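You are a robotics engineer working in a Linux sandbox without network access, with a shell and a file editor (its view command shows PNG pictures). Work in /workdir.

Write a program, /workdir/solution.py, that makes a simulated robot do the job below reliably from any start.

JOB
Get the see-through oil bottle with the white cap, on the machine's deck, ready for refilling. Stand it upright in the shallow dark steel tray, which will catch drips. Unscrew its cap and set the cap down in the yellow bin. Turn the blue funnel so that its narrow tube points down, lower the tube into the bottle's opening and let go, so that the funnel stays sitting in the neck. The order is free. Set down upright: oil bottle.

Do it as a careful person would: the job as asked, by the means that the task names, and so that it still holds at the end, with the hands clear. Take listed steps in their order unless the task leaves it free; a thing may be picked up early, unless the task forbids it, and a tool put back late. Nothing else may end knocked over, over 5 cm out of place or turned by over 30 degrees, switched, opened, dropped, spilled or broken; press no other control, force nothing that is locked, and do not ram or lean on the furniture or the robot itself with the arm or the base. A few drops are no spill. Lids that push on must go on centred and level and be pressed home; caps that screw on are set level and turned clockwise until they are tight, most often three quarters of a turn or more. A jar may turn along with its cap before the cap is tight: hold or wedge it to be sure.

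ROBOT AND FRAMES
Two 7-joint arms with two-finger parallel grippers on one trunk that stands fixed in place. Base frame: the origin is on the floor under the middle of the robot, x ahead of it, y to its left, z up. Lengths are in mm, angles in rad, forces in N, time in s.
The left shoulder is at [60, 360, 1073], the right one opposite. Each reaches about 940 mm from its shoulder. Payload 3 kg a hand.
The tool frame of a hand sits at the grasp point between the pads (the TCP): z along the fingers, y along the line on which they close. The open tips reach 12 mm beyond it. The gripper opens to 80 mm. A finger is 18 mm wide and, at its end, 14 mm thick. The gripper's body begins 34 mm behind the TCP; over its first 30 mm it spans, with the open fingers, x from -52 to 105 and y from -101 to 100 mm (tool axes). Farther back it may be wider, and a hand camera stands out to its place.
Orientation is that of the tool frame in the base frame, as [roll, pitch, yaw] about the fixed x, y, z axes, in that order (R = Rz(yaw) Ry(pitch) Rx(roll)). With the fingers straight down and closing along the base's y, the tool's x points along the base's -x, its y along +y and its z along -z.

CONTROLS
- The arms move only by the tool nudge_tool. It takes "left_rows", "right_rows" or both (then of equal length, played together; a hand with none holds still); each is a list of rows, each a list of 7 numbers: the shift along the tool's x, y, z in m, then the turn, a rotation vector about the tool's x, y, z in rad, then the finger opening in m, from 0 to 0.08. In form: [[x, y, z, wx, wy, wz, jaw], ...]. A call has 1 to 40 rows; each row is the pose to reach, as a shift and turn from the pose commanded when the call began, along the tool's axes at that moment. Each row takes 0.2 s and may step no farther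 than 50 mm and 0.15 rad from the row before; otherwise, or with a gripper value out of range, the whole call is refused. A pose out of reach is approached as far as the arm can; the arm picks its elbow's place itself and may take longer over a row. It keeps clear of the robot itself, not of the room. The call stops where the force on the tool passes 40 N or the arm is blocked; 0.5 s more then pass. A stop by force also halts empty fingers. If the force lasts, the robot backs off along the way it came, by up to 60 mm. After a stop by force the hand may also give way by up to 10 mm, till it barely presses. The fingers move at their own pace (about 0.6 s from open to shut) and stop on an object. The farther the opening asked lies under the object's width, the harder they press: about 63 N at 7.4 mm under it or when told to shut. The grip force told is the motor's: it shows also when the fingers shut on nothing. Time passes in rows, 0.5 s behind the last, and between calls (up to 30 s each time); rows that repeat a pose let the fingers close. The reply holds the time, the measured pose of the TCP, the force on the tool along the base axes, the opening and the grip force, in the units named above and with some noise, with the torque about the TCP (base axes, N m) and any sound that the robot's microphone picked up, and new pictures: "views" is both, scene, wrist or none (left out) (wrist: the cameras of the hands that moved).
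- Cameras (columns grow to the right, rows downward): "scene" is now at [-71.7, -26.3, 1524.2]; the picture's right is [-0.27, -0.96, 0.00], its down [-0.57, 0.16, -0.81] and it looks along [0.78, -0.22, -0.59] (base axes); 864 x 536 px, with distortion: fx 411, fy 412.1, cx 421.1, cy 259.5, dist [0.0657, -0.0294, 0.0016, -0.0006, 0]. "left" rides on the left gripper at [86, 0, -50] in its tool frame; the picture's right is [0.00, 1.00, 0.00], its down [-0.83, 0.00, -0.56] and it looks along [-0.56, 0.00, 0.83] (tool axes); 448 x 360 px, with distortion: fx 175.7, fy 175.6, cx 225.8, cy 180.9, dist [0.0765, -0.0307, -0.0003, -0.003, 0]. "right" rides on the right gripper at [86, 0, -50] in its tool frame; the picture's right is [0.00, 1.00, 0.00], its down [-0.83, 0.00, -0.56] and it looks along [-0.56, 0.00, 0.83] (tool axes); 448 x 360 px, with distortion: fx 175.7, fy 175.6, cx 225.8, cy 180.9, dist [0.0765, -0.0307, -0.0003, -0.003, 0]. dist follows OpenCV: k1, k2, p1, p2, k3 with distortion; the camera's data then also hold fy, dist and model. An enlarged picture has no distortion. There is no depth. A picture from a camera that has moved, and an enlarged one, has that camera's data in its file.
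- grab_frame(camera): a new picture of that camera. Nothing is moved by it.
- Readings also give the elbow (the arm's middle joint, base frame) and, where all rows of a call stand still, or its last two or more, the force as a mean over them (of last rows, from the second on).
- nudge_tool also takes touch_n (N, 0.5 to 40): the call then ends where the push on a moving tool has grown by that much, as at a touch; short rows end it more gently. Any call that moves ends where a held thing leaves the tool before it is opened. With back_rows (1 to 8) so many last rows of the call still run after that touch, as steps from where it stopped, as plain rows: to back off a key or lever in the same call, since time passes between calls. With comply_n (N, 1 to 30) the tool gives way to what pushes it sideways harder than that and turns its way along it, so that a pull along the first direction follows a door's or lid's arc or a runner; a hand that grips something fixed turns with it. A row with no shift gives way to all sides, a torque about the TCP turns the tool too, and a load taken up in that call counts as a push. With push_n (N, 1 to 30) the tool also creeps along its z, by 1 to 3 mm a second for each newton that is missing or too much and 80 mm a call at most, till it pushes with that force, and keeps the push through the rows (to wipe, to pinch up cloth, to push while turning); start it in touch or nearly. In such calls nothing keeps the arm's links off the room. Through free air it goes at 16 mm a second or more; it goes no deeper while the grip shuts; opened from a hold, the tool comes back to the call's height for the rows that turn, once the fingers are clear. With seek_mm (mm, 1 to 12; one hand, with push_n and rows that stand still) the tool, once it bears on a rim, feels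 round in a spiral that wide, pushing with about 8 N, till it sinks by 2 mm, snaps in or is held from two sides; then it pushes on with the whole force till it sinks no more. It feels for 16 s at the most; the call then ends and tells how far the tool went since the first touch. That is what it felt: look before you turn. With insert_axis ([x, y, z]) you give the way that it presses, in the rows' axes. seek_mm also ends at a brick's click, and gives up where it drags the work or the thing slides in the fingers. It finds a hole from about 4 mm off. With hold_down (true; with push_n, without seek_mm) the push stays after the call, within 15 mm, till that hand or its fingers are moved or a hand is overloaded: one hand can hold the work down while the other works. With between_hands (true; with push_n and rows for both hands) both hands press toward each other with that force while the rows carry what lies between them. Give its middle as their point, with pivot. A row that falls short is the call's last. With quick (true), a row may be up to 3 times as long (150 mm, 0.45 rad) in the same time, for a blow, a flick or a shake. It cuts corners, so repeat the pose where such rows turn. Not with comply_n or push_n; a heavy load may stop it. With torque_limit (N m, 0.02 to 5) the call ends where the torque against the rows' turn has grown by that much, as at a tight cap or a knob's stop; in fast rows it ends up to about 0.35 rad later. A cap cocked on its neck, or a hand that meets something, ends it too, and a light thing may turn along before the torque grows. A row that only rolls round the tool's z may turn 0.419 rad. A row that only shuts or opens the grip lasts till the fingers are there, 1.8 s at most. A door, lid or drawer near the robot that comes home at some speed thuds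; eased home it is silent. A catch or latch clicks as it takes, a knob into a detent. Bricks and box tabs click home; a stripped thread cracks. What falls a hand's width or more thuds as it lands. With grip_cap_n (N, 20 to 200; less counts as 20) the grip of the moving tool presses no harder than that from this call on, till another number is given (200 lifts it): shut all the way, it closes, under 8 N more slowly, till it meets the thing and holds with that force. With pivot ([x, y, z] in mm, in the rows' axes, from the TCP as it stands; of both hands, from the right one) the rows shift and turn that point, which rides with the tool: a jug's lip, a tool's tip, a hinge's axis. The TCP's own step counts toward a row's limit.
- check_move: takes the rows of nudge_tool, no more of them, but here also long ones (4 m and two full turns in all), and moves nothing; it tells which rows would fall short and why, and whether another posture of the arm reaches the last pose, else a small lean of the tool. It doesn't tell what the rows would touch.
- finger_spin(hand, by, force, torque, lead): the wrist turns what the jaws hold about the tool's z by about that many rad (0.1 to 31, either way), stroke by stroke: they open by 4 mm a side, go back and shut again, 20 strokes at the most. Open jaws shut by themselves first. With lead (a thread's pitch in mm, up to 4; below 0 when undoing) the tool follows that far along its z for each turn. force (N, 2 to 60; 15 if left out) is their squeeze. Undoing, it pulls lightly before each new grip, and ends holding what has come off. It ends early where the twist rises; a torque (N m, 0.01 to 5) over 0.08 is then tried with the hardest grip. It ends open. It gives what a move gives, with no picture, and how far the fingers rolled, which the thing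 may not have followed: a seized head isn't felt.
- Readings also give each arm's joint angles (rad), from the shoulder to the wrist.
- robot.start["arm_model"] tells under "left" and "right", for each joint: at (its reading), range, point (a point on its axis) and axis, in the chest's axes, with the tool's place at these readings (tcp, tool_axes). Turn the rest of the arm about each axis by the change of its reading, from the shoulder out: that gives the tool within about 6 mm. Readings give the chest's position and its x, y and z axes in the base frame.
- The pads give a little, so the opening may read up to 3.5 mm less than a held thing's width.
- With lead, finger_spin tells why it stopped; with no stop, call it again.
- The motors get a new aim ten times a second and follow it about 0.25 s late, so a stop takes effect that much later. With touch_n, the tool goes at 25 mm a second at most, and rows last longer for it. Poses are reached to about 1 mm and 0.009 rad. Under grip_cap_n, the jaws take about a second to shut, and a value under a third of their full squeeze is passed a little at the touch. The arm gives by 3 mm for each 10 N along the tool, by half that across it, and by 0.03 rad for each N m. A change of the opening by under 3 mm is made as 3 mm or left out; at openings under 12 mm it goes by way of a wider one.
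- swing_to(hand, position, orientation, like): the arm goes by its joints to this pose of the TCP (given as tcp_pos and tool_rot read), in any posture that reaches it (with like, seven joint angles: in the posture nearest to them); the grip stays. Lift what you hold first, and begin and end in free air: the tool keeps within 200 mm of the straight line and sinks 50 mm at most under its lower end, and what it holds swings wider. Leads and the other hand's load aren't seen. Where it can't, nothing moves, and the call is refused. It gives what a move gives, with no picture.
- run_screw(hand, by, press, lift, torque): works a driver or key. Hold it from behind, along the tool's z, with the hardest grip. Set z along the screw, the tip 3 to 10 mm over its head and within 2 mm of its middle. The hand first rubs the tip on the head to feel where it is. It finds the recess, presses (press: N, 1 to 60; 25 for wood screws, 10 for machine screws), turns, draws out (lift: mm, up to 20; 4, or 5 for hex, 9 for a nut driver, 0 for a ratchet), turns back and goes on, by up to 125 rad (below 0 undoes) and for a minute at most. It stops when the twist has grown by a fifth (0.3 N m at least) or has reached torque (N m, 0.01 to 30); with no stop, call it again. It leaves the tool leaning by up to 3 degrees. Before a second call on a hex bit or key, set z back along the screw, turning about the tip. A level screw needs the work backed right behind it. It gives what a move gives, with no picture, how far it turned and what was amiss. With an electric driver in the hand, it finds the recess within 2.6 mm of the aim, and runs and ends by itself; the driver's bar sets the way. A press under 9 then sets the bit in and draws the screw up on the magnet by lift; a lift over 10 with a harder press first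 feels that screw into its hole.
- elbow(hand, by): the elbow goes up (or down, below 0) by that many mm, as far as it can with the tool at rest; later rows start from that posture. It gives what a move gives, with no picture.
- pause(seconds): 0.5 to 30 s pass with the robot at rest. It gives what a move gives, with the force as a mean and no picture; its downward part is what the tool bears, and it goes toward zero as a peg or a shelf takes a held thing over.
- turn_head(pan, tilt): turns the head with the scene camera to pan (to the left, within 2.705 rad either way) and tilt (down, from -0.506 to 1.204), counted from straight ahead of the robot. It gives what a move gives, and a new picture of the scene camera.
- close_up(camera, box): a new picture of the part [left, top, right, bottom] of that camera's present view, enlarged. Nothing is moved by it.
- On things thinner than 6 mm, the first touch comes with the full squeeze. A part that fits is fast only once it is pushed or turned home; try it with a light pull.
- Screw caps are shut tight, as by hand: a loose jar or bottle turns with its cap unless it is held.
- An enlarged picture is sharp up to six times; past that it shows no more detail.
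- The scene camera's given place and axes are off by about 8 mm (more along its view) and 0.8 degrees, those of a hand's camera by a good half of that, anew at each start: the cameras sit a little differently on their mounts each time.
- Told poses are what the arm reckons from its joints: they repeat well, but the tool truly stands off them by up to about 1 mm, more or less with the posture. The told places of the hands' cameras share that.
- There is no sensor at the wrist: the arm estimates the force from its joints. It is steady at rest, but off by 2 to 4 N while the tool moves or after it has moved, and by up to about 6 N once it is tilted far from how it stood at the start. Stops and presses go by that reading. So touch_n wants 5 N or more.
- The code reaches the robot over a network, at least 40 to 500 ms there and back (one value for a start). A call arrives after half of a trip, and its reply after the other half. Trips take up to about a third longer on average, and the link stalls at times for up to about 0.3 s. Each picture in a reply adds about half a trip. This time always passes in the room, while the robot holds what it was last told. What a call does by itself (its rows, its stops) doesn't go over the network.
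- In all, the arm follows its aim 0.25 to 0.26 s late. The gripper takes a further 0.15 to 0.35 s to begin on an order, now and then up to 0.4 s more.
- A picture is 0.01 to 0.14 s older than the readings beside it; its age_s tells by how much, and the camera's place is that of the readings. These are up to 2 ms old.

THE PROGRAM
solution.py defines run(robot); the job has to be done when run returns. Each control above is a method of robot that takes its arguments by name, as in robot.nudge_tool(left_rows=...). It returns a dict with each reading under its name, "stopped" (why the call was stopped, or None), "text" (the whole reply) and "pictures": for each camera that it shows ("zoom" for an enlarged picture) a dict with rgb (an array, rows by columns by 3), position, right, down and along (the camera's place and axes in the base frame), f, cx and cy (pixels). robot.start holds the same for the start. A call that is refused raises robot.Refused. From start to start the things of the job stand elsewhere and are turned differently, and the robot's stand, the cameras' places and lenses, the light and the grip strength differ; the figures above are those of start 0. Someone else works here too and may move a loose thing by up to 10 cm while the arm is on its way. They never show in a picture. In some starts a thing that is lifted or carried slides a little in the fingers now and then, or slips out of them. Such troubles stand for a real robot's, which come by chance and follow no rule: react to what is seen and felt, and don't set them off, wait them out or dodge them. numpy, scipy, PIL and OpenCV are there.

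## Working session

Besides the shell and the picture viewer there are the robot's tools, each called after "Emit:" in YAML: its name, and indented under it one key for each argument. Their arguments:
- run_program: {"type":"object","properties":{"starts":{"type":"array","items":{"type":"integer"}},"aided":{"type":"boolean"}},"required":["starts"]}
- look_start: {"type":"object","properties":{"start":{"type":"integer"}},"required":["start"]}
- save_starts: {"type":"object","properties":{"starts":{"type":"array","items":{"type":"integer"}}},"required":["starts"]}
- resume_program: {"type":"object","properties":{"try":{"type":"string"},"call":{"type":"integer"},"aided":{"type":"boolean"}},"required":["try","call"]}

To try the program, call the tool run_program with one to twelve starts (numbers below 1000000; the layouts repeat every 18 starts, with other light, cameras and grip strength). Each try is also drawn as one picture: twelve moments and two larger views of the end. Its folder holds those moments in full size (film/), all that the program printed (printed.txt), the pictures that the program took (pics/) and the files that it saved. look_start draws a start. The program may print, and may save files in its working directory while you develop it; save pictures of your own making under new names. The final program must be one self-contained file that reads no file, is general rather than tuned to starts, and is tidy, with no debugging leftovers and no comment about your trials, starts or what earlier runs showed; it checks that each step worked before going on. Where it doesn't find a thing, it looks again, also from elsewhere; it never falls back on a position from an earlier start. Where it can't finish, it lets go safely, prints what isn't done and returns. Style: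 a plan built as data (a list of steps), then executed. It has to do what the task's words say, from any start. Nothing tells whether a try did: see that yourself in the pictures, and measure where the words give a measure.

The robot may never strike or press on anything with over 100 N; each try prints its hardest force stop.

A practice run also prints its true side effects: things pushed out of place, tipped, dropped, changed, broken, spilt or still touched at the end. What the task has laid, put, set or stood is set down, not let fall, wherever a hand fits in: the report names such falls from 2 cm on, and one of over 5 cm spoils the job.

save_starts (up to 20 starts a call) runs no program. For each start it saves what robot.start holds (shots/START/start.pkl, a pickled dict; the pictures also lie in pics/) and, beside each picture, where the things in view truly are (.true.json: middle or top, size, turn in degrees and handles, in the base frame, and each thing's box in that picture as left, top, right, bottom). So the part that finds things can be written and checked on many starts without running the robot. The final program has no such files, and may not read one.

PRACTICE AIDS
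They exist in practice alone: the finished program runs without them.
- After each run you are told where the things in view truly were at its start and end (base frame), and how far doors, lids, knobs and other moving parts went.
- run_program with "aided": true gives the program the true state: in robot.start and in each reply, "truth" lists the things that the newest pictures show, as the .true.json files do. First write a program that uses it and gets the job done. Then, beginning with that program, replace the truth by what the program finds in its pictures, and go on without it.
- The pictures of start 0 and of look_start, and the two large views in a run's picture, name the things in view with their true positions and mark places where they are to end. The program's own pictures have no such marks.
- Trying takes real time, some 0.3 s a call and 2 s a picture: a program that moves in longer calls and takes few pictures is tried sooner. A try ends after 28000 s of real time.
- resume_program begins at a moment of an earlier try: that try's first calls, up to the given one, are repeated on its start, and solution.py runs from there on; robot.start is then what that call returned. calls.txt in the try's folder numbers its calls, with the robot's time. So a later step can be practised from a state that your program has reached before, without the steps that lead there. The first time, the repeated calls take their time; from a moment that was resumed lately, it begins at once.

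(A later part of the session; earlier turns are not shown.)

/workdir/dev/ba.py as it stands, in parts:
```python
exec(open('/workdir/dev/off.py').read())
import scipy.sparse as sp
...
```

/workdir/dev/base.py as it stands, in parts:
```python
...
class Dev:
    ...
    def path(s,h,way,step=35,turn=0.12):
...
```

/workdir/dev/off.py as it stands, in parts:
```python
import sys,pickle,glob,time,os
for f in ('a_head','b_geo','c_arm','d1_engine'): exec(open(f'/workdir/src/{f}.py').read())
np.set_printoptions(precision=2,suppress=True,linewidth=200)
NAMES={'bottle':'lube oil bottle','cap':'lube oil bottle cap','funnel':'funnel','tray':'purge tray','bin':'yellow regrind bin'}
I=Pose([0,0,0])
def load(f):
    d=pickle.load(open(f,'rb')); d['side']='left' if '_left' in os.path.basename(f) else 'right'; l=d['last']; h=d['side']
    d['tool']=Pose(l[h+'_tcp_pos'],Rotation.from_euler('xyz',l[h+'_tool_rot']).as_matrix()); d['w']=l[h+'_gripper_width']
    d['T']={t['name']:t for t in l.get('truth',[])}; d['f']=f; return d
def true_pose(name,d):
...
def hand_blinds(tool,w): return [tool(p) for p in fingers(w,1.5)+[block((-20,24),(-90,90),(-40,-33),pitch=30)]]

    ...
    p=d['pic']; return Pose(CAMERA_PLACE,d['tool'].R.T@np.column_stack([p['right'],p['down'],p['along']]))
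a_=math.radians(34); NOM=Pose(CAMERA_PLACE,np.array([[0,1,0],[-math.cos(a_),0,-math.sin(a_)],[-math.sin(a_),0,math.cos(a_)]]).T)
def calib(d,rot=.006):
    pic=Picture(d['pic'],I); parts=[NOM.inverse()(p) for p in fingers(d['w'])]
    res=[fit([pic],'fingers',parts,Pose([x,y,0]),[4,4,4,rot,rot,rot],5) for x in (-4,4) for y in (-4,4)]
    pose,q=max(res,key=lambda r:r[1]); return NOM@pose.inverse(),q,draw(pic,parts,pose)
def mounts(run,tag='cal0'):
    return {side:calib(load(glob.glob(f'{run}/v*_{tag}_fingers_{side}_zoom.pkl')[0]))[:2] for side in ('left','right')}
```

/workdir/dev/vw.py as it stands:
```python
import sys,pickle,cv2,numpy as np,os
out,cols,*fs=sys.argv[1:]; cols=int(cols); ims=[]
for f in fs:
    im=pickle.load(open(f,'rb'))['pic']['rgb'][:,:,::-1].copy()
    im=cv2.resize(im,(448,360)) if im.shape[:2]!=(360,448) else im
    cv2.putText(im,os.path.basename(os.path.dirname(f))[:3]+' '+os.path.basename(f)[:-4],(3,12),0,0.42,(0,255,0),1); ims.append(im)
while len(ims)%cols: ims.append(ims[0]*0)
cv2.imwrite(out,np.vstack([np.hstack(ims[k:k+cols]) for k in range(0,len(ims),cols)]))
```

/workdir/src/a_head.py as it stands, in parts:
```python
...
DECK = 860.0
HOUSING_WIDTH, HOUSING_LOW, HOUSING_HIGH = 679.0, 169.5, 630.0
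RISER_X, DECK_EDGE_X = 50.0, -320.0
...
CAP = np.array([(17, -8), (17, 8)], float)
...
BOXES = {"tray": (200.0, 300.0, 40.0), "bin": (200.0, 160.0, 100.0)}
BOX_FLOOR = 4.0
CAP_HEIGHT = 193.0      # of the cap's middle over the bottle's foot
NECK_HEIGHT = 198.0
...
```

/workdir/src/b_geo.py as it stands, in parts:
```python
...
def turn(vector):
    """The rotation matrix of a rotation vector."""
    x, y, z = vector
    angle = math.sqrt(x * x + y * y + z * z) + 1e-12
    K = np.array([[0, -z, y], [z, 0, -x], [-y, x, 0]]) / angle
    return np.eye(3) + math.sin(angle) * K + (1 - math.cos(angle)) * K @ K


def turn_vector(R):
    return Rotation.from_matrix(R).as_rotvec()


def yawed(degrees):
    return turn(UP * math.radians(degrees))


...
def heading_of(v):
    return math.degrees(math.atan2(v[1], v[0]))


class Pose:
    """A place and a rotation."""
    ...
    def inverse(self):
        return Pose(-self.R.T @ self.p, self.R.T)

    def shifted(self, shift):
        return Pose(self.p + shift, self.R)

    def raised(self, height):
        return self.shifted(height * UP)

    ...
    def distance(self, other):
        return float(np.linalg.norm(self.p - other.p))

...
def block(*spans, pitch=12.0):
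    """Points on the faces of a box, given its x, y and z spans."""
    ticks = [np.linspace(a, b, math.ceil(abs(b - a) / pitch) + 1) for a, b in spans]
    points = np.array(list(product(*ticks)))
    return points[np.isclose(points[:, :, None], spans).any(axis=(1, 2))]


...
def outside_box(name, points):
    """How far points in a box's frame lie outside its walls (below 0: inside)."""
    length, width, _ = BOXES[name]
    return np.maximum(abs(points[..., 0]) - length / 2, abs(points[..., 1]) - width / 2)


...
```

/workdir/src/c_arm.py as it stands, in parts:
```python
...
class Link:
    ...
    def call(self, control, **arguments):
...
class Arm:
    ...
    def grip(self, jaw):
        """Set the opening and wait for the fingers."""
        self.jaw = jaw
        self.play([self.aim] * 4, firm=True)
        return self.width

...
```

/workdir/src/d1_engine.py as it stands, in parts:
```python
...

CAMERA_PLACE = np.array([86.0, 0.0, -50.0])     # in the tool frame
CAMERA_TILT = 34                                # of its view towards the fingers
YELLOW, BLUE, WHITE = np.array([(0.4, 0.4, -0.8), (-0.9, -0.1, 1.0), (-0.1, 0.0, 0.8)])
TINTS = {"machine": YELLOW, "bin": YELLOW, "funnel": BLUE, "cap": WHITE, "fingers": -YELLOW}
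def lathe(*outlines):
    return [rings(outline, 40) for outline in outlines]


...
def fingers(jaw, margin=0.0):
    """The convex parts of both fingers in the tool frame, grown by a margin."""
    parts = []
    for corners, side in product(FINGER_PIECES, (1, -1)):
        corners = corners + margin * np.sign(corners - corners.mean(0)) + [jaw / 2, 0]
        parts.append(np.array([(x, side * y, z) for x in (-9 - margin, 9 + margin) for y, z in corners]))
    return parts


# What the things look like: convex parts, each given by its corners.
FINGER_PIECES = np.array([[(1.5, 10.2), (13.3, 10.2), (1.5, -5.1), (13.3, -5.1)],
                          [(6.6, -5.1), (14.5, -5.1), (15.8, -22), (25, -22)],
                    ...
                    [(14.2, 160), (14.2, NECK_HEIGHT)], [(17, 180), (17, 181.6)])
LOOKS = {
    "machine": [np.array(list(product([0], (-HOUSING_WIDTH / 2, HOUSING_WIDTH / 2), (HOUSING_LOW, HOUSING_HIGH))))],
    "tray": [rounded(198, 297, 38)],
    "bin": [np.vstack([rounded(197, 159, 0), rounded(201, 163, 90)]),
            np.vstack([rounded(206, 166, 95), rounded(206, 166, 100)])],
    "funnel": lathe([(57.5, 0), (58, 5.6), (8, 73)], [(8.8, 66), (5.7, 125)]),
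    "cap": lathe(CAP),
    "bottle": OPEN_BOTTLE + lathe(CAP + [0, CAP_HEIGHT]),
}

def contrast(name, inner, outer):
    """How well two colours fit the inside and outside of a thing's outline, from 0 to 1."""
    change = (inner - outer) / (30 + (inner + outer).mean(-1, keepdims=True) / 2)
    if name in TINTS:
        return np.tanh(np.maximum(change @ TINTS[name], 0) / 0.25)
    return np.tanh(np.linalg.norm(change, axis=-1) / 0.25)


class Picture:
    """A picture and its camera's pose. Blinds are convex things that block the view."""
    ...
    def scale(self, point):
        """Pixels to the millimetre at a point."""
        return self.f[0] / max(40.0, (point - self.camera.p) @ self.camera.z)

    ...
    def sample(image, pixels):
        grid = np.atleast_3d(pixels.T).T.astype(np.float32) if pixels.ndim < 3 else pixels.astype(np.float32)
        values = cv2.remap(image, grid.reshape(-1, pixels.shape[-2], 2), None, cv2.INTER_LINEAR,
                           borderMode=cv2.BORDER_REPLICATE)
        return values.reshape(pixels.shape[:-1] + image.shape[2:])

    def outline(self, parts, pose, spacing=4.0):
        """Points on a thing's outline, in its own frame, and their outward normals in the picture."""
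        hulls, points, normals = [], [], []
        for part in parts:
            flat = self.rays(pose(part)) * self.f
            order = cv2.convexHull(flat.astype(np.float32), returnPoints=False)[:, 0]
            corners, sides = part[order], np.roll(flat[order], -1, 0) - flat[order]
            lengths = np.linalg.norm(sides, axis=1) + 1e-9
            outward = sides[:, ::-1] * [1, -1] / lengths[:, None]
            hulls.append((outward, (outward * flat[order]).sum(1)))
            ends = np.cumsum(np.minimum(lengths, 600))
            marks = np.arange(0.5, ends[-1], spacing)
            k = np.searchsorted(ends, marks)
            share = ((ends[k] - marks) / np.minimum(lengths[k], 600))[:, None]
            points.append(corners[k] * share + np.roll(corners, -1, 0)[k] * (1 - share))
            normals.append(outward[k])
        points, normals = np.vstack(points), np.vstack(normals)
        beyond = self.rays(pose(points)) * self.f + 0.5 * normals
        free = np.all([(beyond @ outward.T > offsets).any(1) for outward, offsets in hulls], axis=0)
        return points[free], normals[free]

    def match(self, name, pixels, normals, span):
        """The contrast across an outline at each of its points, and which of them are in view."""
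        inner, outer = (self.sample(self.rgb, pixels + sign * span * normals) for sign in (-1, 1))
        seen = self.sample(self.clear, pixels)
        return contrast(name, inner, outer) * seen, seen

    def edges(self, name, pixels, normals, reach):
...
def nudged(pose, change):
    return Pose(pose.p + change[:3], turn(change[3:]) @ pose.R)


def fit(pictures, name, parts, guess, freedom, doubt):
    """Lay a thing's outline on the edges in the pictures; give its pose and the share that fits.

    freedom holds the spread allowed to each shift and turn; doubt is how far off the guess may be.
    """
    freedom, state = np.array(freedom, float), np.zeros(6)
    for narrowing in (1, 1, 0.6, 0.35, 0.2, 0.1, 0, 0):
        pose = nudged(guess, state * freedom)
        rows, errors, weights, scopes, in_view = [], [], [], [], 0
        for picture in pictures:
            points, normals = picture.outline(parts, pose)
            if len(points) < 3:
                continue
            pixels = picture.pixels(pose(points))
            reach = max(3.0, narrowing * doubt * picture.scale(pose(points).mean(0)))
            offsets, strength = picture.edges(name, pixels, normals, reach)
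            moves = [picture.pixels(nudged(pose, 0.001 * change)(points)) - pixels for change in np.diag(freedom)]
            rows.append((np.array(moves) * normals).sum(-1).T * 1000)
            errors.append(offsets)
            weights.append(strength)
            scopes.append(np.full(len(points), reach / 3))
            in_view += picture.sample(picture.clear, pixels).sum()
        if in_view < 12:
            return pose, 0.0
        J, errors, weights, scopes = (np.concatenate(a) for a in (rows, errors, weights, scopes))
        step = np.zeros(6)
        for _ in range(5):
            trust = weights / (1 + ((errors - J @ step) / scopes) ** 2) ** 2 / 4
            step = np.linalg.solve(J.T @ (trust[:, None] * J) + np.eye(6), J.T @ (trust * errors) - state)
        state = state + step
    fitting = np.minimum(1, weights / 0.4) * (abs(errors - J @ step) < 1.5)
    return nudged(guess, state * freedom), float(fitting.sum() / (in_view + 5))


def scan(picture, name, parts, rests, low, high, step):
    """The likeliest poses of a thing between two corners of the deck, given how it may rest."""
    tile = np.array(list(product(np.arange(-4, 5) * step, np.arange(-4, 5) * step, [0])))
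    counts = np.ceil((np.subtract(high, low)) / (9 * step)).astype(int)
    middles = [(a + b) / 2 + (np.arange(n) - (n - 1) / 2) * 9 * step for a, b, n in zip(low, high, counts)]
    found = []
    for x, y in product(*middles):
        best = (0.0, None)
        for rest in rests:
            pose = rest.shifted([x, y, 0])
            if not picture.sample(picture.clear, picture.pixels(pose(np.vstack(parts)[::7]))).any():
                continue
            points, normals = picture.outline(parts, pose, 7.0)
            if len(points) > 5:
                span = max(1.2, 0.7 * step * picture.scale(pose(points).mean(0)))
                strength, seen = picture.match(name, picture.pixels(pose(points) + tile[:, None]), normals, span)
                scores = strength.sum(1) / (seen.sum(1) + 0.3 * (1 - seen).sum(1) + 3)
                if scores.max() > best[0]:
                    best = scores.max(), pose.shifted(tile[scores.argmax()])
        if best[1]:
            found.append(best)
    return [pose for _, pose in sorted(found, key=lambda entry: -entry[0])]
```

```bash
cd /workdir; python3 - <<'EOF'
s=open('src/d1_engine.py').read()
a=s.index("FINGER_PIECES = "); b=s.index("LOOKS = {")
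s=s[:a]+'''FINGER_PIECES = np.array([[(-0.7, 7.6), (12.8, 7.6), (-0.7, -6.9), (12.8, -6.9)],
                          [(6.4, -6.9), (13.9, -6.9), (15.9, -25), (25.1, -25)],
                          [(9.6, -25), (25.1, -25), (9.6, -40), (18.6, -40)]])
OPEN_BOTTLE = lathe([(32, 0), (36.3, 4), (36.3, 106), (35.7, 118), (31, 130), (13.4, 170)],
                    [(14, 160), (14, NECK_HEIGHT)], [(17, 180.7), (17, 182.3)])
'''+s[b:]
s=s.replace("for x in (-9 - margin, 9 + margin)","for x in (-6.4 - margin, 11 + margin)")
s=s.replace("lathe([(57.5, 0), (58, 5.6), (8, 73)], [(8.8, 66), (5.7, 125)])","lathe([(57, 0), (57.8, 6.5), (8, 73.4)], [(8.6, 66), (6, 125)])")
s=s.replace("lathe(CAP + [0, CAP_HEIGHT])","lathe(CAP + [0.2, CAP_HEIGHT + 0.6])")
open('src/d1_engine.py','w').write(s)
s=open('dev/off.py').read()
s=s.replace("math.radians(34)","math.radians(34.2)")
s+='''
def calib2(run,side,tag='cal0',verbose=False):
    m,q,_=calib(load(glob.glob(f'{run}/v*_{tag}_fingers_{side}_zoom.pkl')[0]))
    d=load(glob.glob(f'{run}/v*_{tag}_fingers_{side}.pkl')[0]); pic=Picture(d['pic'],d['tool']@m,hand_blinds(d['tool'],d['w'])); parts=LOOKS['machine']
    c=scan(pic,'machine',parts,[Pose([0,0,DECK])],(900,-420),(1100,-200),8)
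    M,q1=max((fit([pic],'machine',parts,g,[30,30,0,0,0,0],15) for g in c[:3]),key=lambda r:r[1])
    tcp=Pose(d['tool'].p); P=[(tcp.inverse()@M)(p) for p in parts]
    pose,q2=fit([pic],'machine',P,tcp,[20,20,.5,.01,.01,.01],8)
    m2=d['tool'].inverse()@tcp@Pose(tcp.p,pose.R).inverse()@pic.camera; r=NOM.inverse()@m2
    if verbose: print(run[-10:],side[0],M.p,round(q1,2),M.p+pose.p-tcp.p,round(q2,2),r.p,np.degrees(turn_vector(r.R)),end=' ')
    return m2,q2
'''
open('dev/off.py','w').write(s)
EOF
sed -i 's/= 679.0, 169.5, 630.0/= 682.0, 169.0, 642.0/' src/a_head.py
cat > dev/e1.py <<'EOF'
exec(open('/workdir/dev/off.py').read())
D,cams=pickle.load(open('/workdir/dev/ba.pkl','rb'))
for mode in ('fingers','housing'):
  E={}
  for run in sorted(glob.glob('/workdir/runs/01[34]_*')):
    if mode=='fingers': M=mounts(run)
    else:
        M={}
        for side in ('left','right'): M[side]=calib2(run,side,verbose=True); c=cams[run[-10:],side]; print(' BA',c[:3],np.degrees(c[3:])+[.2,0,0])
    for k,f in enumerate(sorted(glob.glob(run+'/v*check*.pkl'))):
        d=load(f); b=os.path.basename(f); name=b.split('_')[2]; tp=true_pose(name,d)
        if not tp or d['T'][NAMES[name]]['tilt']>1: continue
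        parts=LOOKS[name]
        if name=='bottle' and int(b[1:4])>60: parts=OPEN_BOTTLE
        pic=Picture(d['pic'],d['tool']@M[d['side']][0],hand_blinds(d['tool'],d['w']))
        pose,q=fit([pic],name,parts,tp.shifted([4,-5,0]),[20,20,1,0,0,.2*(name in BOXES)],12)
        H=yawed(heading_of(d['tool'].z)); near=np.linalg.norm((tp.p-d['tool'].p)[:2])<20
        E.setdefault((name+('' if parts is LOOKS[name] else ' open'),d['side'],'zoom' in b,bool(near)),[]).append([*((pose.p-tp.p)@H),q])
  for k,v in sorted(E.items()): print(k,len(v),np.mean(v,0),np.std(v,0))
EOF
python3 dev/e1.py
```

```text
('bin', 'right', False, False) 5 [0.36 0.58 1.02 0.83] [1.07 0.67 0.75 0.05]
('bin', 'right', True, False) 5 [0.4  0.85 1.13 0.84] [0.8  0.95 0.49 0.05]
('bottle', 'left', False, False) 6 [-0.27  0.46 -0.07  0.92] [0.37 0.51 0.57 0.02]
('bottle', 'left', True, False) 6 [0.15 0.53 0.07 0.87] [0.6  0.46 0.52 0.06]
('bottle', 'right', False, False) 6 [-1.3  -0.1   0.56  0.93] [1.14 0.25 0.41 0.01]
('bottle', 'right', False, True) 18 [-0.41 -0.01  0.    0.85] [0.73 0.51 0.4  0.06]
('bottle', 'right', True, False) 6 [-0.61 -0.11  0.34  0.95] [0.65 0.24 0.72 0.01]
('bottle', 'right', True, True) 18 [-0.36  0.04  0.03  0.86] [0.68 0.47 0.35 0.05]
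('bottle open', 'left', False, False) 6 [-0.17  0.63 -0.24  0.94] [0.71 0.47 0.4  0.02]
('bottle open', 'left', True, False) 6 [ 0.46  0.64 -0.21  0.9 ] [1.15 0.47 0.42 0.05]
('bottle open', 'right', False, False) 1 [ 2.1   2.92 -0.    0.81] [0. 0. 0. 0.]
('bottle open', 'right', True, False) 1 [-1.    1.73 -0.06  0.74] [0. 0. 0. 0.]
('funnel', 'right', False, False) 4 [-0.31 -0.    0.09  0.88] [1.15 0.77 0.56 0.02]
('funnel', 'right', False, True) 4 [-0.23  0.27 -0.12  0.8 ] [0.46 0.42 0.39 0.01]
('funnel', 'right', True, False) 4 [-0.21 -0.43  0.17  0.87] [0.92 1.15 0.94 0.03]
('funnel', 'right', True, True) 4 [-0.18  0.33 -0.16  0.83] [0.56 0.52 0.42 0.02]
('tray', 'left', False, False) 6 [-0.91 -0.64  0.11  0.8 ] [2.42 2.35 0.06 0.07]
('tray', 'left', True, False) 6 [ 1.64 -1.96  0.32  0.81] [2.92 2.13 0.87 0.05]
013_start8 l [ 961.   -330.23  860.  ] 0.95 [ 961.14 -329.87  860.04] 0.95 [1.07 0.44 0.68] [ 0.33  0.14 -0.18]  BA [1.48 0.45 0.59] [0.37 0.19 0.18]
013_start8 r [ 960.9  -331.32  860.  ] 0.92 [ 960.79 -330.59  860.19] 0.95 [ 5.85 -2.29 -3.62] [-0.07 -0.24 -0.1 ]  BA [ 5.87 -2.4  -3.49] [-0.03 -0.15  0.02]
014_start0 l [1059.87 -331.67  860.  ] 0.89 [1059.92 -331.37  860.03] 0.97 [ 0.07 -0.25  4.96] [ 0.31  0.21 -0.01]  BA [ 0.17 -0.59  4.47] [0.24 0.42 0.26]
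014_start0 r [1061.03 -324.78  860.  ] 0.97 [1061.22 -326.34  860.01] 0.97 [-2.95  4.63  1.06] [-0.18 -0.49  0.26]  BA [-2.59  4.59  0.94] [-0.19 -0.77  0.34]
014_start1 l [ 956.08 -373.39  860.  ] 0.91 [ 958.01 -372.82  860.02] 0.91 [-0.71  2.02 -0.67] [-0.54  0.09 -0.42]  BA [-0.44  1.91 -0.2 ] [-0.71  0.02 -0.28]
014_start1 r [ 957.69 -384.33  860.  ] 0.91 [ 960.45 -381.78  860.03] 0.91 [0.29 0.14 2.18] [-0.58 -0.09 -0.2 ]  BA [-0.26  0.28  2.39] [-0.54  0.29 -0.1 ]
014_start2 l [1011.94 -329.61  860.  ] 0.93 [1011.31 -330.21  859.98] 0.93 [ 5.51 -0.65 -6.83] [-0.21 -0.26  0.05]  BA [ 5.53 -0.41 -6.96] [-0.05 -0.14  0.29]
014_start2 r [1010.82 -335.12  860.  ] 0.92 [1010.75 -333.9   860.02] 0.95 [2.94 1.92 5.43] [-0.32 -0.03 -0.33]  BA [2.43 1.87 5.34] [-0.33  0.46 -0.12]
014_start3 l [ 954.39 -373.09  860.  ] 0.75 [ 958.44 -372.06  860.07] 0.9 [ 2.43 -1.16 -5.25] [ 0.29  0.31 -0.21]  BA [ 2.59 -1.56 -5.42] [ 0.15  0.29 -0.2 ]
014_start3 r [ 958.91 -384.67  860.  ] 0.92 [ 959.31 -383.66  860.04] 0.94 [ 0.7   2.74 -6.9 ] [-0.08 -0.05 -0.41]  BA [-0.15  2.75 -6.47] [-0.08  0.34 -0.35]
014_start4 l [1012.84 -328.26  860.  ] 0.96 [1009.94 -329.85  859.99] 0.97 [ 2.55 -3.37  3.2 ] [-0.18 -0.28  0.19]  BA [ 3.01 -3.35  3.39] [-0.25 -0.16  0.61]
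014_start4 r [1009.92 -334.17  860.  ] 0.97 [1009.89 -333.74  859.98] 0.97 [4.52 1.77 6.28] [-0.81 -0.09  0.05]  BA [4.09 2.03 6.56] [-0.81  0.33  0.2 ]
014_start5 l [1009.26 -331.01  860.  ] 0.96 [1010.02 -330.88  860.  ] 0.97 [ 0.31  2.33 -0.65] [-0.16  0.01 -0.23]  BA [ 0.14  2.33 -0.81] [-0.13  0.24 -0.05]
014_start5 r [1011.35 -327.99  860.  ] 0.97 [1011.2  -328.61  860.07] 0.97 [ 0.09 -0.75  0.2 ] [ 0.23 -0.49 -0.03]  BA [ 0.15 -1.05  0.01] [ 0.12 -0.53  0.04]
('bin', 'right', False, False) 5 [0.38 0.08 1.09 0.83] [1.18 0.46 0.66 0.05]
('bin', 'right', True, False) 5 [0.45 0.36 1.12 0.84] [0.93 0.68 0.49 0.04]
('bottle', 'left', False, False) 6 [-0.06  0.6   0.17  0.91] [0.31 0.53 0.39 0.02]
('bottle', 'left', True, False) 6 [-0.26  0.65  0.28  0.86] [0.39 0.43 0.41 0.07]
('bottle', 'right', False, False) 6 [-1.4  -0.41  0.58  0.93] [0.64 0.32 0.29 0.01]
('bottle', 'right', False, True) 18 [-0.38 -0.15  0.02  0.85] [0.55 0.45 0.36 0.07]
('bottle', 'right', True, False) 6 [-0.58 -0.36  0.32  0.95] [0.37 0.31 0.46 0.01]
('bottle', 'right', True, True) 18 [-0.32 -0.08  0.05  0.86] [0.52 0.43 0.31 0.06]
('bottle open', 'left', False, False) 6 [0.07 0.75 0.01 0.94] [0.81 0.4  0.17 0.01]
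('bottle open', 'left', True, False) 6 [0.25 0.78 0.03 0.92] [0.67 0.41 0.21 0.03]
('bottle open', 'right', False, False) 1 [ 1.91  2.41 -0.01  0.78] [0. 0. 0. 0.]
('bottle open', 'right', True, False) 1 [-1.01  1.57 -0.05  0.74] [0. 0. 0. 0.]
('funnel', 'right', False, False) 4 [-0.12 -0.23  0.05  0.88] [0.56 0.84 0.46 0.02]
('funnel', 'right', False, True) 4 [ 0.05  0.21 -0.26  0.79] [0.05 0.41 0.34 0.03]
('funnel', 'right', True, False) 4 [ 0.18 -0.6   0.    0.85] [0.35 1.22 0.87 0.02]
('funnel', 'right', True, True) 4 [ 0.12  0.27 -0.31  0.82] [0.16 0.51 0.35 0.02]
('tray', 'left', False, False) 6 [-2.54 -0.09  0.11  0.8 ] [1.39 2.76 0.06 0.03]
('tray', 'left', True, False) 6 [ 0.3  -1.42  0.04  0.78] [1.73 2.14 0.64 0.08]
```

```bash
cd /workdir; cat > src/d2_sight.py <<'EOF'
def resting_poses(name, toppled=False):
    """The ways in which a thing may rest on the deck."""
    if toppled:
        height, tilt = TOPPLED[name]
        lying = turn([0, math.radians(tilt), 0])
        return [Pose([0, 0, DECK + height], yawed(yaw) @ lying) for yaw in range(0, 360, 12)]
    yaws = range(0, 180, 6) if name in BOXES else [0]
    return [Pose([0, 0, DECK + (CAP[1, 1] if name == "cap" else 0)], yawed(yaw)) for yaw in yaws]


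def upright(pose):
    return pose.z[2] > 0.98


class Sight:
    """Finds things with the hand cameras and keeps their poses up to date."""

    SURE = 0.55

    def __init__(self, link, things):
        self.link, self.things = link, things
        self.looks = dict(LOOKS)

    def picture(self, arm, close=None):
        """A new picture; enlarged round some points, if they are given."""
        def taken(reply, key):
            tool = arm.pose
            blinds = [*fingers(arm.width, 1.5), block((-20, 24), (-90, 90), (-40, -33), pitch=30)]
            return Picture(reply["pictures"][key], tool @ arm.mount, [tool(part) for part in blinds])

        if close is not None:
            pixels = taken(self.link.robot.start, arm.side).pixels(close)
            size = self.link.robot.start["pictures"][arm.side]["rgb"].shape[1::-1]
            box = np.clip([pixels.min(0) - 20, pixels.max(0) + 20], 0, size).astype(int)
            if (box[1] - box[0]).min() > 30:
                return taken(self.link.call("close_up", camera=arm.side, box=box.ravel().tolist()), "zoom")
        return taken(self.link.call("grab_frame", camera=arm.side), arm.side)

    def calibrate(self, arm):
        """Find how the camera sits on the hand, from the shut fingers in front of the housing."""
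        arm.grip(0)
        picture = self.picture(arm, close=arm.pose(np.vstack(fingers(0)[:4])))
        picture.clear[3:-3, 3:-3] = 1
        parts = [arm.mount.inverse()(part) for part in fingers(0)]
        guesses = [picture.camera @ Pose([x, y, 0]) for x, y in product((-5, 0, 5), repeat=2)]
        share, pose = best_fit([picture], "fingers", parts, guesses, [4, 4, 4, 0.006, 0.006, 0.006], 5)
        arm.grip(80)
        if share > self.SURE:
            arm.mount = arm.mount @ pose.inverse() @ picture.camera
        return share > self.SURE

    def settled(self, name, pose):
        """The pose of an upright thing, put on the deck or on the floor of the box that it is in."""
        boxed = name not in BOXES and any(outside_box(box, self.things[box].inverse()(pose.p)) < 0
                                          for box in BOXES if box in self.things)
        return pose.raised(resting_poses(name)[0].p[2] + BOX_FLOOR * boxed - pose.p[2])

    def refine(self, picture, name, guesses, doubt):
        """Take the best of some guesses as the thing's pose, if it fits well."""
        if not guesses:
            return False
        if name == "machine":
            freedom = [30, 30, 0, 0, 0, 0]
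        elif upright(guesses[0]):
            freedom = [20, 20, 0.7, 0, 0, 0.2 * (name in BOXES)]
            guesses = [self.settled(name, guess) for guess in guesses]
        else:
            freedom = [20, 20, 10, 0.2, 0.2, 0.3]
        share, pose = best_fit([picture], name, self.looks[name], guesses, freedom, doubt)
        if share > self.SURE:
            self.things[name] = with_tab(picture, pose) if name == "funnel" else pose
        return share > self.SURE

    def search(self, picture, name, low, high, toppled=False):
        """Look for a thing between two corners of the deck."""
        step = 4 if name == "cap" else 8
        guesses = scan(picture, name, self.looks[name], resting_poses(name, toppled), low, high, step)
        return self.refine(picture, name, guesses[:6], 1.5 * step)

    def find(self, arm, names):
        """Look for things all over the deck; tell which were found."""
        picture, found = self.picture(arm), set()
        for name in sorted(names, key=list(LOOKS).index):
            corners = [(850, -480), (1150, -180)]
            if name != "machine":
                corners = self.things["machine"]([(DECK_EDGE_X, -380, 0), (RISER_X, 700, 0)])[:, :2]
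            if self.search(picture, name, *corners) or name in TOPPLED and self.search(picture, name, *corners, True):
                found.add(name)
        return found

    def check(self, arm, name):
        """Look at a thing where it was last, or near there; tell whether it was seen."""
        picture, pose = self.picture(arm), self.things[name]
        return (self.refine(picture, name, [pose], 10)
                or self.search(picture, name, pose.p[:2] - 130, pose.p[:2] + 130, not upright(pose)))


EOF
python3 - <<'EOF'
s=open('/workdir/src/d1_engine.py').read()
s=s.replace('''def fit(pictures, name, parts, guess, freedom, doubt):
    """Lay a thing's outline on the edges in the pictures; give its pose and the share that fits.
''','''def fit(pictures, name, parts, guess, freedom, doubt):
    """Lay a thing's outline on the edges in the pictures; give the share that fits, and the pose.
''')
s=s.replace("            return pose, 0.0\n","            return 0.0, pose\n").replace("if in_view < 12:","if in_view < 8:")
s=s.replace('''    return nudged(guess, state * freedom), float(fitting.sum() / (in_view + 5))
''','''    pose = nudged(guess, state * freedom)
    shown = max(picture.shows(pose(np.vstack(parts))) for picture in pictures)
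    return float(fitting.sum() / (in_view + 3)) * min(1, 3 * shown), pose


def best_fit(pictures, name, parts, guesses, freedom, doubt):
    return max((fit(pictures, name, parts, guess, freedom, doubt) for guess in guesses), key=lambda found: found[0])


def with_tab(picture, funnel):
    """The funnel's pose, turned so that its x axis points to the tab if that is in view."""
    body, scores = LOOKS["funnel"], []
    for yaw in range(0, 360, 5):
        pose = funnel @ Pose([0, 0, 0], yawed(yaw))
        points, normals = picture.outline([TAB, *body], pose, 2.0)
        on_tab = points[:, 0] > 62
        if on_tab.sum() > 3:
            strength, _ = picture.match("funnel", picture.pixels(pose(points[on_tab])), normals[on_tab],
                                        max(1.2, 3 * picture.scale(pose.p)))
            scores.append((strength.sum() / (on_tab.sum() + 3), yaw))
    score, yaw = max(scores, default=(0, 0))
    return funnel @ Pose([0, 0, 0], yawed(yaw)) if score > 0.5 else funnel
''')
s=s.replace('''    def outline(self, parts''','''    def shows(self, points):
        """The share of the points that are in view."""
        return float(self.sample(self.clear, self.pixels(points)).mean())

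    def outline(self, parts''')
s=s.replace('''            if not picture.sample(picture.clear, picture.pixels(pose(np.vstack(parts)[::7]))).any():
                continue
''','''            if not picture.shows(pose(corners)):
                continue
''').replace("    found = []\n    for x, y in product(*middles)","    corners, found = np.vstack(parts), []\n    for x, y in product(*middles)")
s=s.replace('LOOKS = {\n','TAB = np.array([(x, side * y, z) for x, y in ((55, 13), (72, 11), (77.5, 6)) for side in (1, -1) for z in (0, 2)])\nLOOKS = {\n')
s=s.replace('''}


def contrast''','''}
TOPPLED = {"bottle": (36, 90), "funnel": (53, 113), "cap": (17, 90)}    # the origin's height, and the tilt


def contrast''')
s=s.replace('''CAMERA_PLACE = np.array([86.0, 0.0, -50.0])     # in the tool frame
CAMERA_TILT = 34                                # of its view towards the fingers
''','')
open('/workdir/src/d1_engine.py','w').write(s)
s=open('/workdir/dev/off.py').read()
s=s.replace("'d1_engine')","'d1_engine','d2_sight')").replace("I=Pose([0,0,0])","I=Pose([0,0,0]); CAMERA_PLACE=np.array([86.,0,-50])")
s=s.replace("pose,q=max(res,key=lambda r:r[1])","q,pose=max(res,key=lambda r:r[0])")
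s=s[:s.index("def calib2")]
open('/workdir/dev/off.py','w').write(s)
EOF
cat > dev/e7.py <<'EOF'
exec(open('/workdir/dev/off.py').read())
ims=[]
for run in sorted(glob.glob('/workdir/runs/01[34]_*')):
    M=mounts(run)
    for f in sorted(glob.glob(run+'/v*search_bottle_right.pkl'))[:1]+glob.glob(run+'/v*search_tray_left.pkl'):
        d=load(f); pic=Picture(d['pic'],d['tool']@M[d['side']][0],hand_blinds(d['tool'],d['w'])); mach=true_pose('machine',d); out=[]
        for name,top in [('machine',0),('tray',0),('bin',0),('bottle',0),('funnel',0),('cap',0),('bottle',1),('funnel',1)]:
            t=time.time(); c=[(850,-480),(1150,-180)] if name=='machine' else mach([(DECK_EDGE_X,-380,0),(RISER_X,700,0)])[:,:2]
            step=4 if name=='cap' else 8
            G=scan(pic,name,LOOKS[name],resting_poses(name,top),*c,step)[:6]
            fr=[30,30,0,0,0,0] if name=='machine' else [20,20,10,.2,.2,.3] if top else [20,20,.7,0,0,.2*(name in BOXES)]
            R=[fit([pic],name,LOOKS[name],g,fr,1.5*step) for g in G]; tp=true_pose(name,d)
            ok=[bool(tp) and not top and p.distance(tp)<12 for q,p in R]
            out.append(f"{name[:3]}{'T'*top} {max([q for (q,p),o in zip(R,ok) if o],default=0):.2f}#{ok.index(True) if any(ok) else '-'}/{max([q for (q,p),o in zip(R,ok) if not o],default=0):.2f} {time.time()-t:.0f}s")
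            if name=='funnel' and not top and any(ok):
                p=with_tab(pic,R[ok.index(True)][1]); out.append(f'tab{(heading_of(p.x)-heading_of(tp.x)+180)%360-180:.0f}')
        print(run[-6:],d['side'][0],' | '.join(out))
EOF
time python3 dev/e7.py
```

```text
start8 r mac 0.83#0/0.64 0s | tra 0.96#1/0.78 7s | bin 0.97#0/0.56 8s | bot 0.84#1/0.65 0s | fun 0.90#0/0.33 0s | tab0 | cap 0.00#-/0.57 0s | botT 0.00#-/0.65 6s | funT 0.00#-/0.54 4s
start8 l mac 0.00#-/0.51 0s | tra 0.85#0/0.66 6s | bin 0.00#-/0.33 6s | bot 0.92#0/0.48 0s | fun 0.73#0/0.25 0s | tab0 | cap 0.00#-/0.43 0s | botT 0.00#-/0.58 5s | funT 0.00#-/0.54 4s
start0 r mac 0.73#0/0.51 0s | tra 0.96#0/0.75 5s | bin 0.97#0/0.48 6s | bot 0.85#0/0.51 0s | fun 0.87#0/0.19 0s | tab0 | cap 0.00#-/0.46 0s | botT 0.00#-/0.60 9s | funT 0.00#-/0.53 6s
start0 l mac 0.00#-/0.64 0s | tra 0.93#0/0.70 5s | bin 0.32#0/0.36 5s | bot 0.94#0/0.44 0s | fun 0.76#0/0.31 0s | tab0 | cap 0.00#-/0.63 0s | botT 0.00#-/0.68 5s | funT 0.00#-/0.50 3s
start1 r mac 0.98#0/0.57 0s | tra 0.97#0/0.76 7s | bin 0.96#0/0.39 8s | bot 0.00#-/0.58 0s | fun 0.89#0/0.17 0s | tab0 | cap 0.00#-/0.53 0s | botT 0.00#-/0.62 9s | funT 0.00#-/0.38 6s
start1 l mac 0.00#-/0.53 1s | tra 0.85#0/0.65 6s | bin 0.00#-/0.50 7s | bot 0.95#0/0.49 0s | fun 0.91#0/0.30 0s | tab0 | cap 0.00#-/0.55 0s | botT 0.00#-/0.66 6s | funT 0.00#-/0.49 3s
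start2 r mac 0.98#0/0.43 0s | tra 0.96#0/0.81 8s | bin 0.96#0/0.40 5s | bot 0.90#0/0.49 0s | fun 0.88#0/0.42 0s | tab0 | cap 0.00#-/0.44 0s | botT 0.00#-/0.63 5s | funT 0.00#-/0.65 3s
start2 l mac 0.00#-/0.59 0s | tra 0.92#0/0.65 4s | bin 0.16#2/0.49 4s | bot 0.95#0/0.42 0s | fun 0.89#0/0.19 0s | tab0 | cap 0.00#-/0.50 0s | botT 0.00#-/0.72 7s | funT 0.00#-/0.56 3s
start3 r mac 0.97#0/0.81 0s | tra 0.82#0/0.76 5s | bin 0.97#0/0.53 5s | bot 0.88#0/0.62 0s | fun 0.88#0/0.22 0s | tab0 | cap 0.00#-/0.51 0s | botT 0.00#-/0.55 5s | funT 0.00#-/0.59 3s
start3 l mac 0.00#-/0.53 0s | tra 0.81#0/0.68 4s | bin 0.00#-/0.47 5s | bot 0.92#0/0.55 0s | fun 0.89#0/0.23 0s | tab0 | cap 0.00#-/0.43 0s | botT 0.00#-/0.65 4s | funT 0.00#-/0.51 3s
start4 r mac 0.94#0/0.45 0s | tra 0.90#0/0.71 5s | bin 0.97#0/0.37 6s | bot 0.81#0/0.44 0s | fun 0.90#0/0.25 0s | tab0 | cap 0.00#-/0.43 0s | botT 0.00#-/0.63 7s | funT 0.00#-/0.49 4s
start4 l mac 0.00#-/0.62 0s | tra 0.88#0/0.65 4s | bin 0.70#2/0.74 4s | bot 0.77#1/0.58 0s | fun 0.90#0/0.20 0s | tab0 | cap 0.00#-/0.62 0s | botT 0.00#-/0.83 5s | funT 0.00#-/0.47 3s
start5 r mac 0.99#0/0.55 0s | tra 0.96#1/0.77 5s | bin 0.97#0/0.55 5s | bot 0.89#0/0.48 0s | fun 0.88#0/0.20 0s | tab1 | cap 0.00#-/0.46 0s | botT 0.00#-/0.50 7s | funT 0.00#-/0.47 4s
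start5 l mac 0.00#-/0.61 0s | tra 0.87#0/0.67 4s | bin 0.00#-/0.40 4s | bot 0.68#0/0.57 0s | fun 0.90#0/0.15 0s | tab1 | cap 0.00#-/0.45 0s | botT 0.00#-/0.74 5s | funT 0.00#-/0.41 3s
real	5m11.447s
user	5m10.951s
sys	0m0.242s
```

```bash
cd /workdir; python3 dev/vw.py pics/m1.png 4 $(for r in runs/014_start[0-5]; do ls $r/v003*.pkl $r/v*search_tray_left.pkl; done)
```

```text
(no output)
```

View /workdir/pics/m1.png

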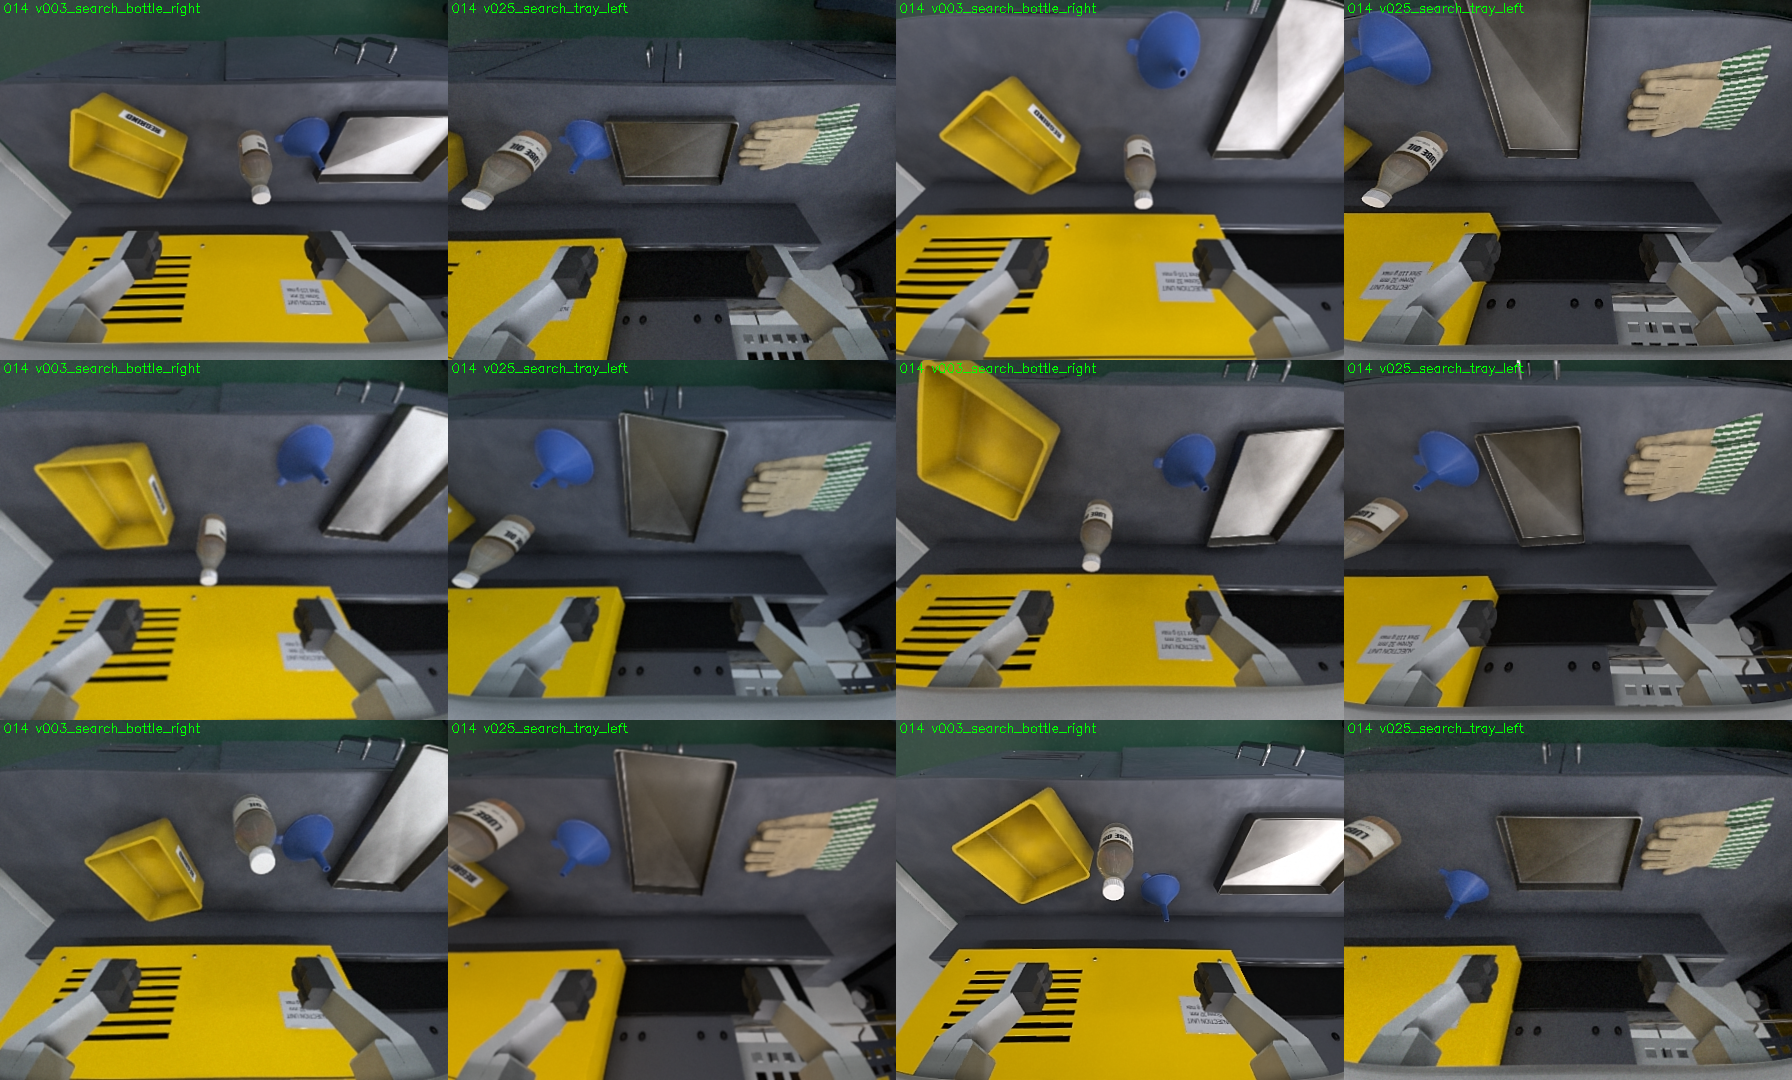

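```bash
cd /workdir; cat > dev/e8.py <<'EOF'
exec(open('/workdir/dev/off.py').read())
def match2(self,name,pixels,normals,span):
    along=normals[...,::-1]*[1,-1]
    inner,outer,before,after=(self.sample(self.rgb,pixels+span*way) for way in (-normals,normals,-along,along))
    seen=self.sample(self.clear,pixels)
    return contrast(name,inner,outer)*seen*np.clip(1.3-1.3*np.linalg.norm(before-after,axis=-1)/(np.linalg.norm(inner-outer,axis=-1)+1e-3),0,1),seen
m1=Picture.match
pics=[]
for run in sorted(glob.glob('/workdir/runs/01[34]_*')):
    M=mounts(run)
    for f in sorted(glob.glob(run+'/v*search_bottle_right.pkl'))[:1]+glob.glob(run+'/v*search_tray_left.pkl'):
        d=load(f); pics.append((d,Picture(d['pic'],d['tool']@M[d['side']][0],hand_blinds(d['tool'],d['w']))))
for mode,m in (('plain',m1),('oriented',match2)):
  Picture.match=m
  for name in ('bottle','funnel'):
    out=[]
    for d,pic in pics:
        c=true_pose('machine',d)([(DECK_EDGE_X,-380,0),(RISER_X,700,0)])[:,:2]; tp=true_pose(name,d)
        G=scan(pic,name,LOOKS[name],resting_poses(name),*c,8)[:20]
        R=[fit([pic],name,LOOKS[name],g,[20,20,.7,0,0,0],12) for g in G]; ok=[p.distance(tp)<12 for q,p in R]
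        out.append(f"{max([q for (q,p),o in zip(R,ok) if o],default=0):.2f}#{ok.index(True) if any(ok) else '-'}/{max([q for (q,p),o in zip(R,ok) if not o],default=0):.2f}")
    print(mode,name,*out)
EOF
time python3 dev/e8.py
```

```text
plain bottle 0.84#1/0.65 0.92#0/0.48 0.85#0/0.51 0.94#0/0.45 0.00#-/0.58 0.95#0/0.49 0.90#0/0.50 0.95#0/0.48 0.88#0/0.62 0.92#0/0.55 0.81#0/0.44 0.77#1/0.58 0.89#0/0.48 0.68#0/0.57
plain funnel 0.90#0/0.33 0.73#0/0.25 0.87#0/0.30 0.76#0/0.31 0.89#0/0.24 0.91#0/0.30 0.88#0/0.42 0.89#0/0.19 0.88#0/0.24 0.89#0/0.23 0.90#0/0.39 0.90#0/0.25 0.88#0/0.26 0.90#0/0.24
oriented bottle 0.82#0/0.46 0.92#0/0.46 0.83#0/0.46 0.89#0/0.49 0.70#0/0.53 0.93#0/0.49 0.88#0/0.40 0.89#0/0.43 0.84#0/0.55 0.92#0/0.49 0.77#0/0.43 0.77#0/0.54 0.91#0/0.40 0.71#0/0.49
oriented funnel 0.89#0/0.26 0.71#0/0.28 0.82#0/0.24 0.74#0/0.25 0.88#0/0.23 0.89#0/0.26 0.86#0/0.33 0.87#0/0.18 0.88#0/0.23 0.87#0/0.24 0.86#0/0.25 0.90#0/0.26 0.87#0/0.21 0.90#0/0.24
real	0m32.290s
user	0m32.348s
sys	0m0.124s
```

```bash
cd /workdir; python3 - <<'EOF'
s=open('/workdir/src/d1_engine.py').read()
s=s.replace('''        inner, outer = (self.sample(self.rgb, pixels + sign * span * normals) for sign in (-1, 1))
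        seen = self.sample(self.clear, pixels)
        return contrast(name, inner, outer) * seen, seen
''','''        along = normals[..., ::-1] * [1, -1]
        inner, outer, before, after = (self.sample(self.rgb, pixels + span * way)
                                       for way in (-normals, normals, -along, along))
        askew = np.linalg.norm(before - after, axis=-1) / (np.linalg.norm(inner - outer, axis=-1) + 1e-3)
        seen = self.sample(self.clear, pixels)
        return contrast(name, inner, outer) * np.clip(1.5 * (1 - askew), 0, 1) * seen, seen
''')
open('/workdir/src/d1_engine.py','w').write(s)
s=open('/workdir/dev/e8.py').read()
s=s[:s.index("for mode,m")]+'''
def mk(k,gate,sc):
    def c(name,inner,outer):
        change=(inner-outer)/(30+(inner+outer).mean(-1,keepdims=True)/2)
        if name in TINTS: return np.tanh(np.maximum(change@TINTS[name],0)/.25)
        v=np.tanh(np.linalg.norm(k*change-(k-1)*change.mean(-1,keepdims=True),axis=-1)/sc)
        return v
    return c
for k,gate,sc in ((1,0,.25),(3,0,.25),(3,0,.4),(5,0,.5)):
  contrast=mk(k,gate,sc)
  for name in ('bottle','tray'):
    out=[]
    for d,pic in pics:
        c=true_pose('machine',d)([(DECK_EDGE_X,-380,0),(RISER_X,700,0)])[:,:2]; tp=true_pose(name,d)
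        if name=='tray':
            c=[tp.p[:2]-100,tp.p[:2]+100]
            if d['side']=='right': continue
        G=scan(pic,name,LOOKS[name],resting_poses(name),*c,8)[:12]
        R=[fit([pic],name,LOOKS[name],g,[20,20,.7,0,0,.2*(name=='tray')],12) for g in G]; ok=[p.distance(tp)<12 for q,p in R]
        out.append(f"{max([q for (q,p),o in zip(R,ok) if o],default=0):.2f}#{ok.index(True) if any(ok) else '-'}/{max([q for (q,p),o in zip(R,ok) if not o],default=0):.2f}")
    print(k,sc,name,*out)
'''
open('/workdir/dev/e8.py','w').write(s)
EOF
time python3 dev/e8.py
```

```text
1 0.25 bottle 0.84#0/0.44 0.92#0/0.45 0.83#0/0.48 0.91#0/0.56 0.71#0/0.55 0.91#0/0.56 0.88#0/0.42 0.90#0/0.39 0.84#0/0.53 0.92#0/0.51 0.77#0/0.47 0.82#0/0.49 0.89#0/0.42 0.71#0/0.47
1 0.25 tray 0.85#0/0.84 0.92#0/0.62 0.00#-/0.87 0.91#0/0.56 0.74#0/0.62 0.87#0/0.62 0.86#0/0.64
3 0.25 bottle 0.82#0/0.44 0.92#0/0.47 0.88#0/0.44 0.92#0/0.51 0.85#0/0.57 0.93#0/0.57 0.88#0/0.50 0.87#0/0.44 0.86#0/0.53 0.92#0/0.54 0.74#0/0.50 0.81#0/0.51 0.91#0/0.43 0.71#0/0.47
3 0.25 tray 0.89#0/0.82 0.92#0/0.62 0.88#0/0.89 0.92#0/0.57 0.76#0/0.65 0.89#0/0.65 0.87#0/0.65
3 0.4 bottle 0.82#0/0.43 0.93#0/0.44 0.88#0/0.42 0.91#0/0.52 0.85#0/0.55 0.93#0/0.52 0.90#0/0.48 0.87#0/0.37 0.86#0/0.57 0.92#0/0.56 0.74#0/0.43 0.81#0/0.51 0.91#0/0.40 0.71#0/0.47
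3 0.4 tray 0.89#0/0.81 0.92#0/0.62 0.88#0/0.90 0.92#0/0.58 0.77#0/0.64 0.88#0/0.63 0.88#0/0.62
5 0.5 bottle 0.82#0/0.48 0.93#0/0.44 0.88#0/0.45 0.91#0/0.42 0.85#0/0.55 0.92#0/0.53 0.92#0/0.50 0.87#0/0.38 0.84#0/0.38 0.92#0/0.54 0.74#0/0.44 0.77#0/0.51 0.91#0/0.43 0.71#0/0.47
5 0.5 tray 0.94#0/0.78 0.93#0/0.63 0.92#0/0.95 0.93#0/0.58 0.78#0/0.68 0.88#0/0.62 0.90#0/0.62
real	0m50.774s
user	0m50.776s
sys	0m0.176s
```

```bash
cd /workdir; python3 - <<'EOF'
s=open('/workdir/src/d1_engine.py').read()
s=s.replace('''    return np.tanh(np.linalg.norm(change, axis=-1) / 0.25)
''','''    stressed = 4 * change - 3 * change.mean(-1, keepdims=True)    # hue counts for more than brightness
    return np.tanh(np.linalg.norm(stressed, axis=-1) / 0.45)
''')
open('/workdir/src/d1_engine.py','w').write(s)
EOF
ls runs/014_start3/v1*; python3 dev/vw.py pics/m1.png 4 $(ls runs/014_start3/v1[1-9]*.pkl | grep -v zoom)
```

```text
runs/014_start3/v103_held_funnel_right.pkl
runs/014_start3/v104_held_funnel_right_zoom.pkl
runs/014_start3/v106_held_funnel_left.pkl
runs/014_start3/v107_held_funnel_left_zoom.pkl
runs/014_start3/v116_check_bottle_right.pkl
runs/014_start3/v117_check_bottle_right_zoom.pkl
runs/014_start3/v118_held_funnel_left.pkl
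runs/014_start3/v119_held_funnel_left_zoom.pkl
runs/014_start3/v120_held_funnel_right.pkl
runs/014_start3/v121_held_funnel_right_zoom.pkl
runs/014_start3/v124_held_funnel_left.pkl
runs/014_start3/v125_held_funnel_left_zoom.pkl
runs/014_start3/v128_check_funnel_left.pkl
runs/014_start3/v129_check_funnel_left_zoom.pkl
```

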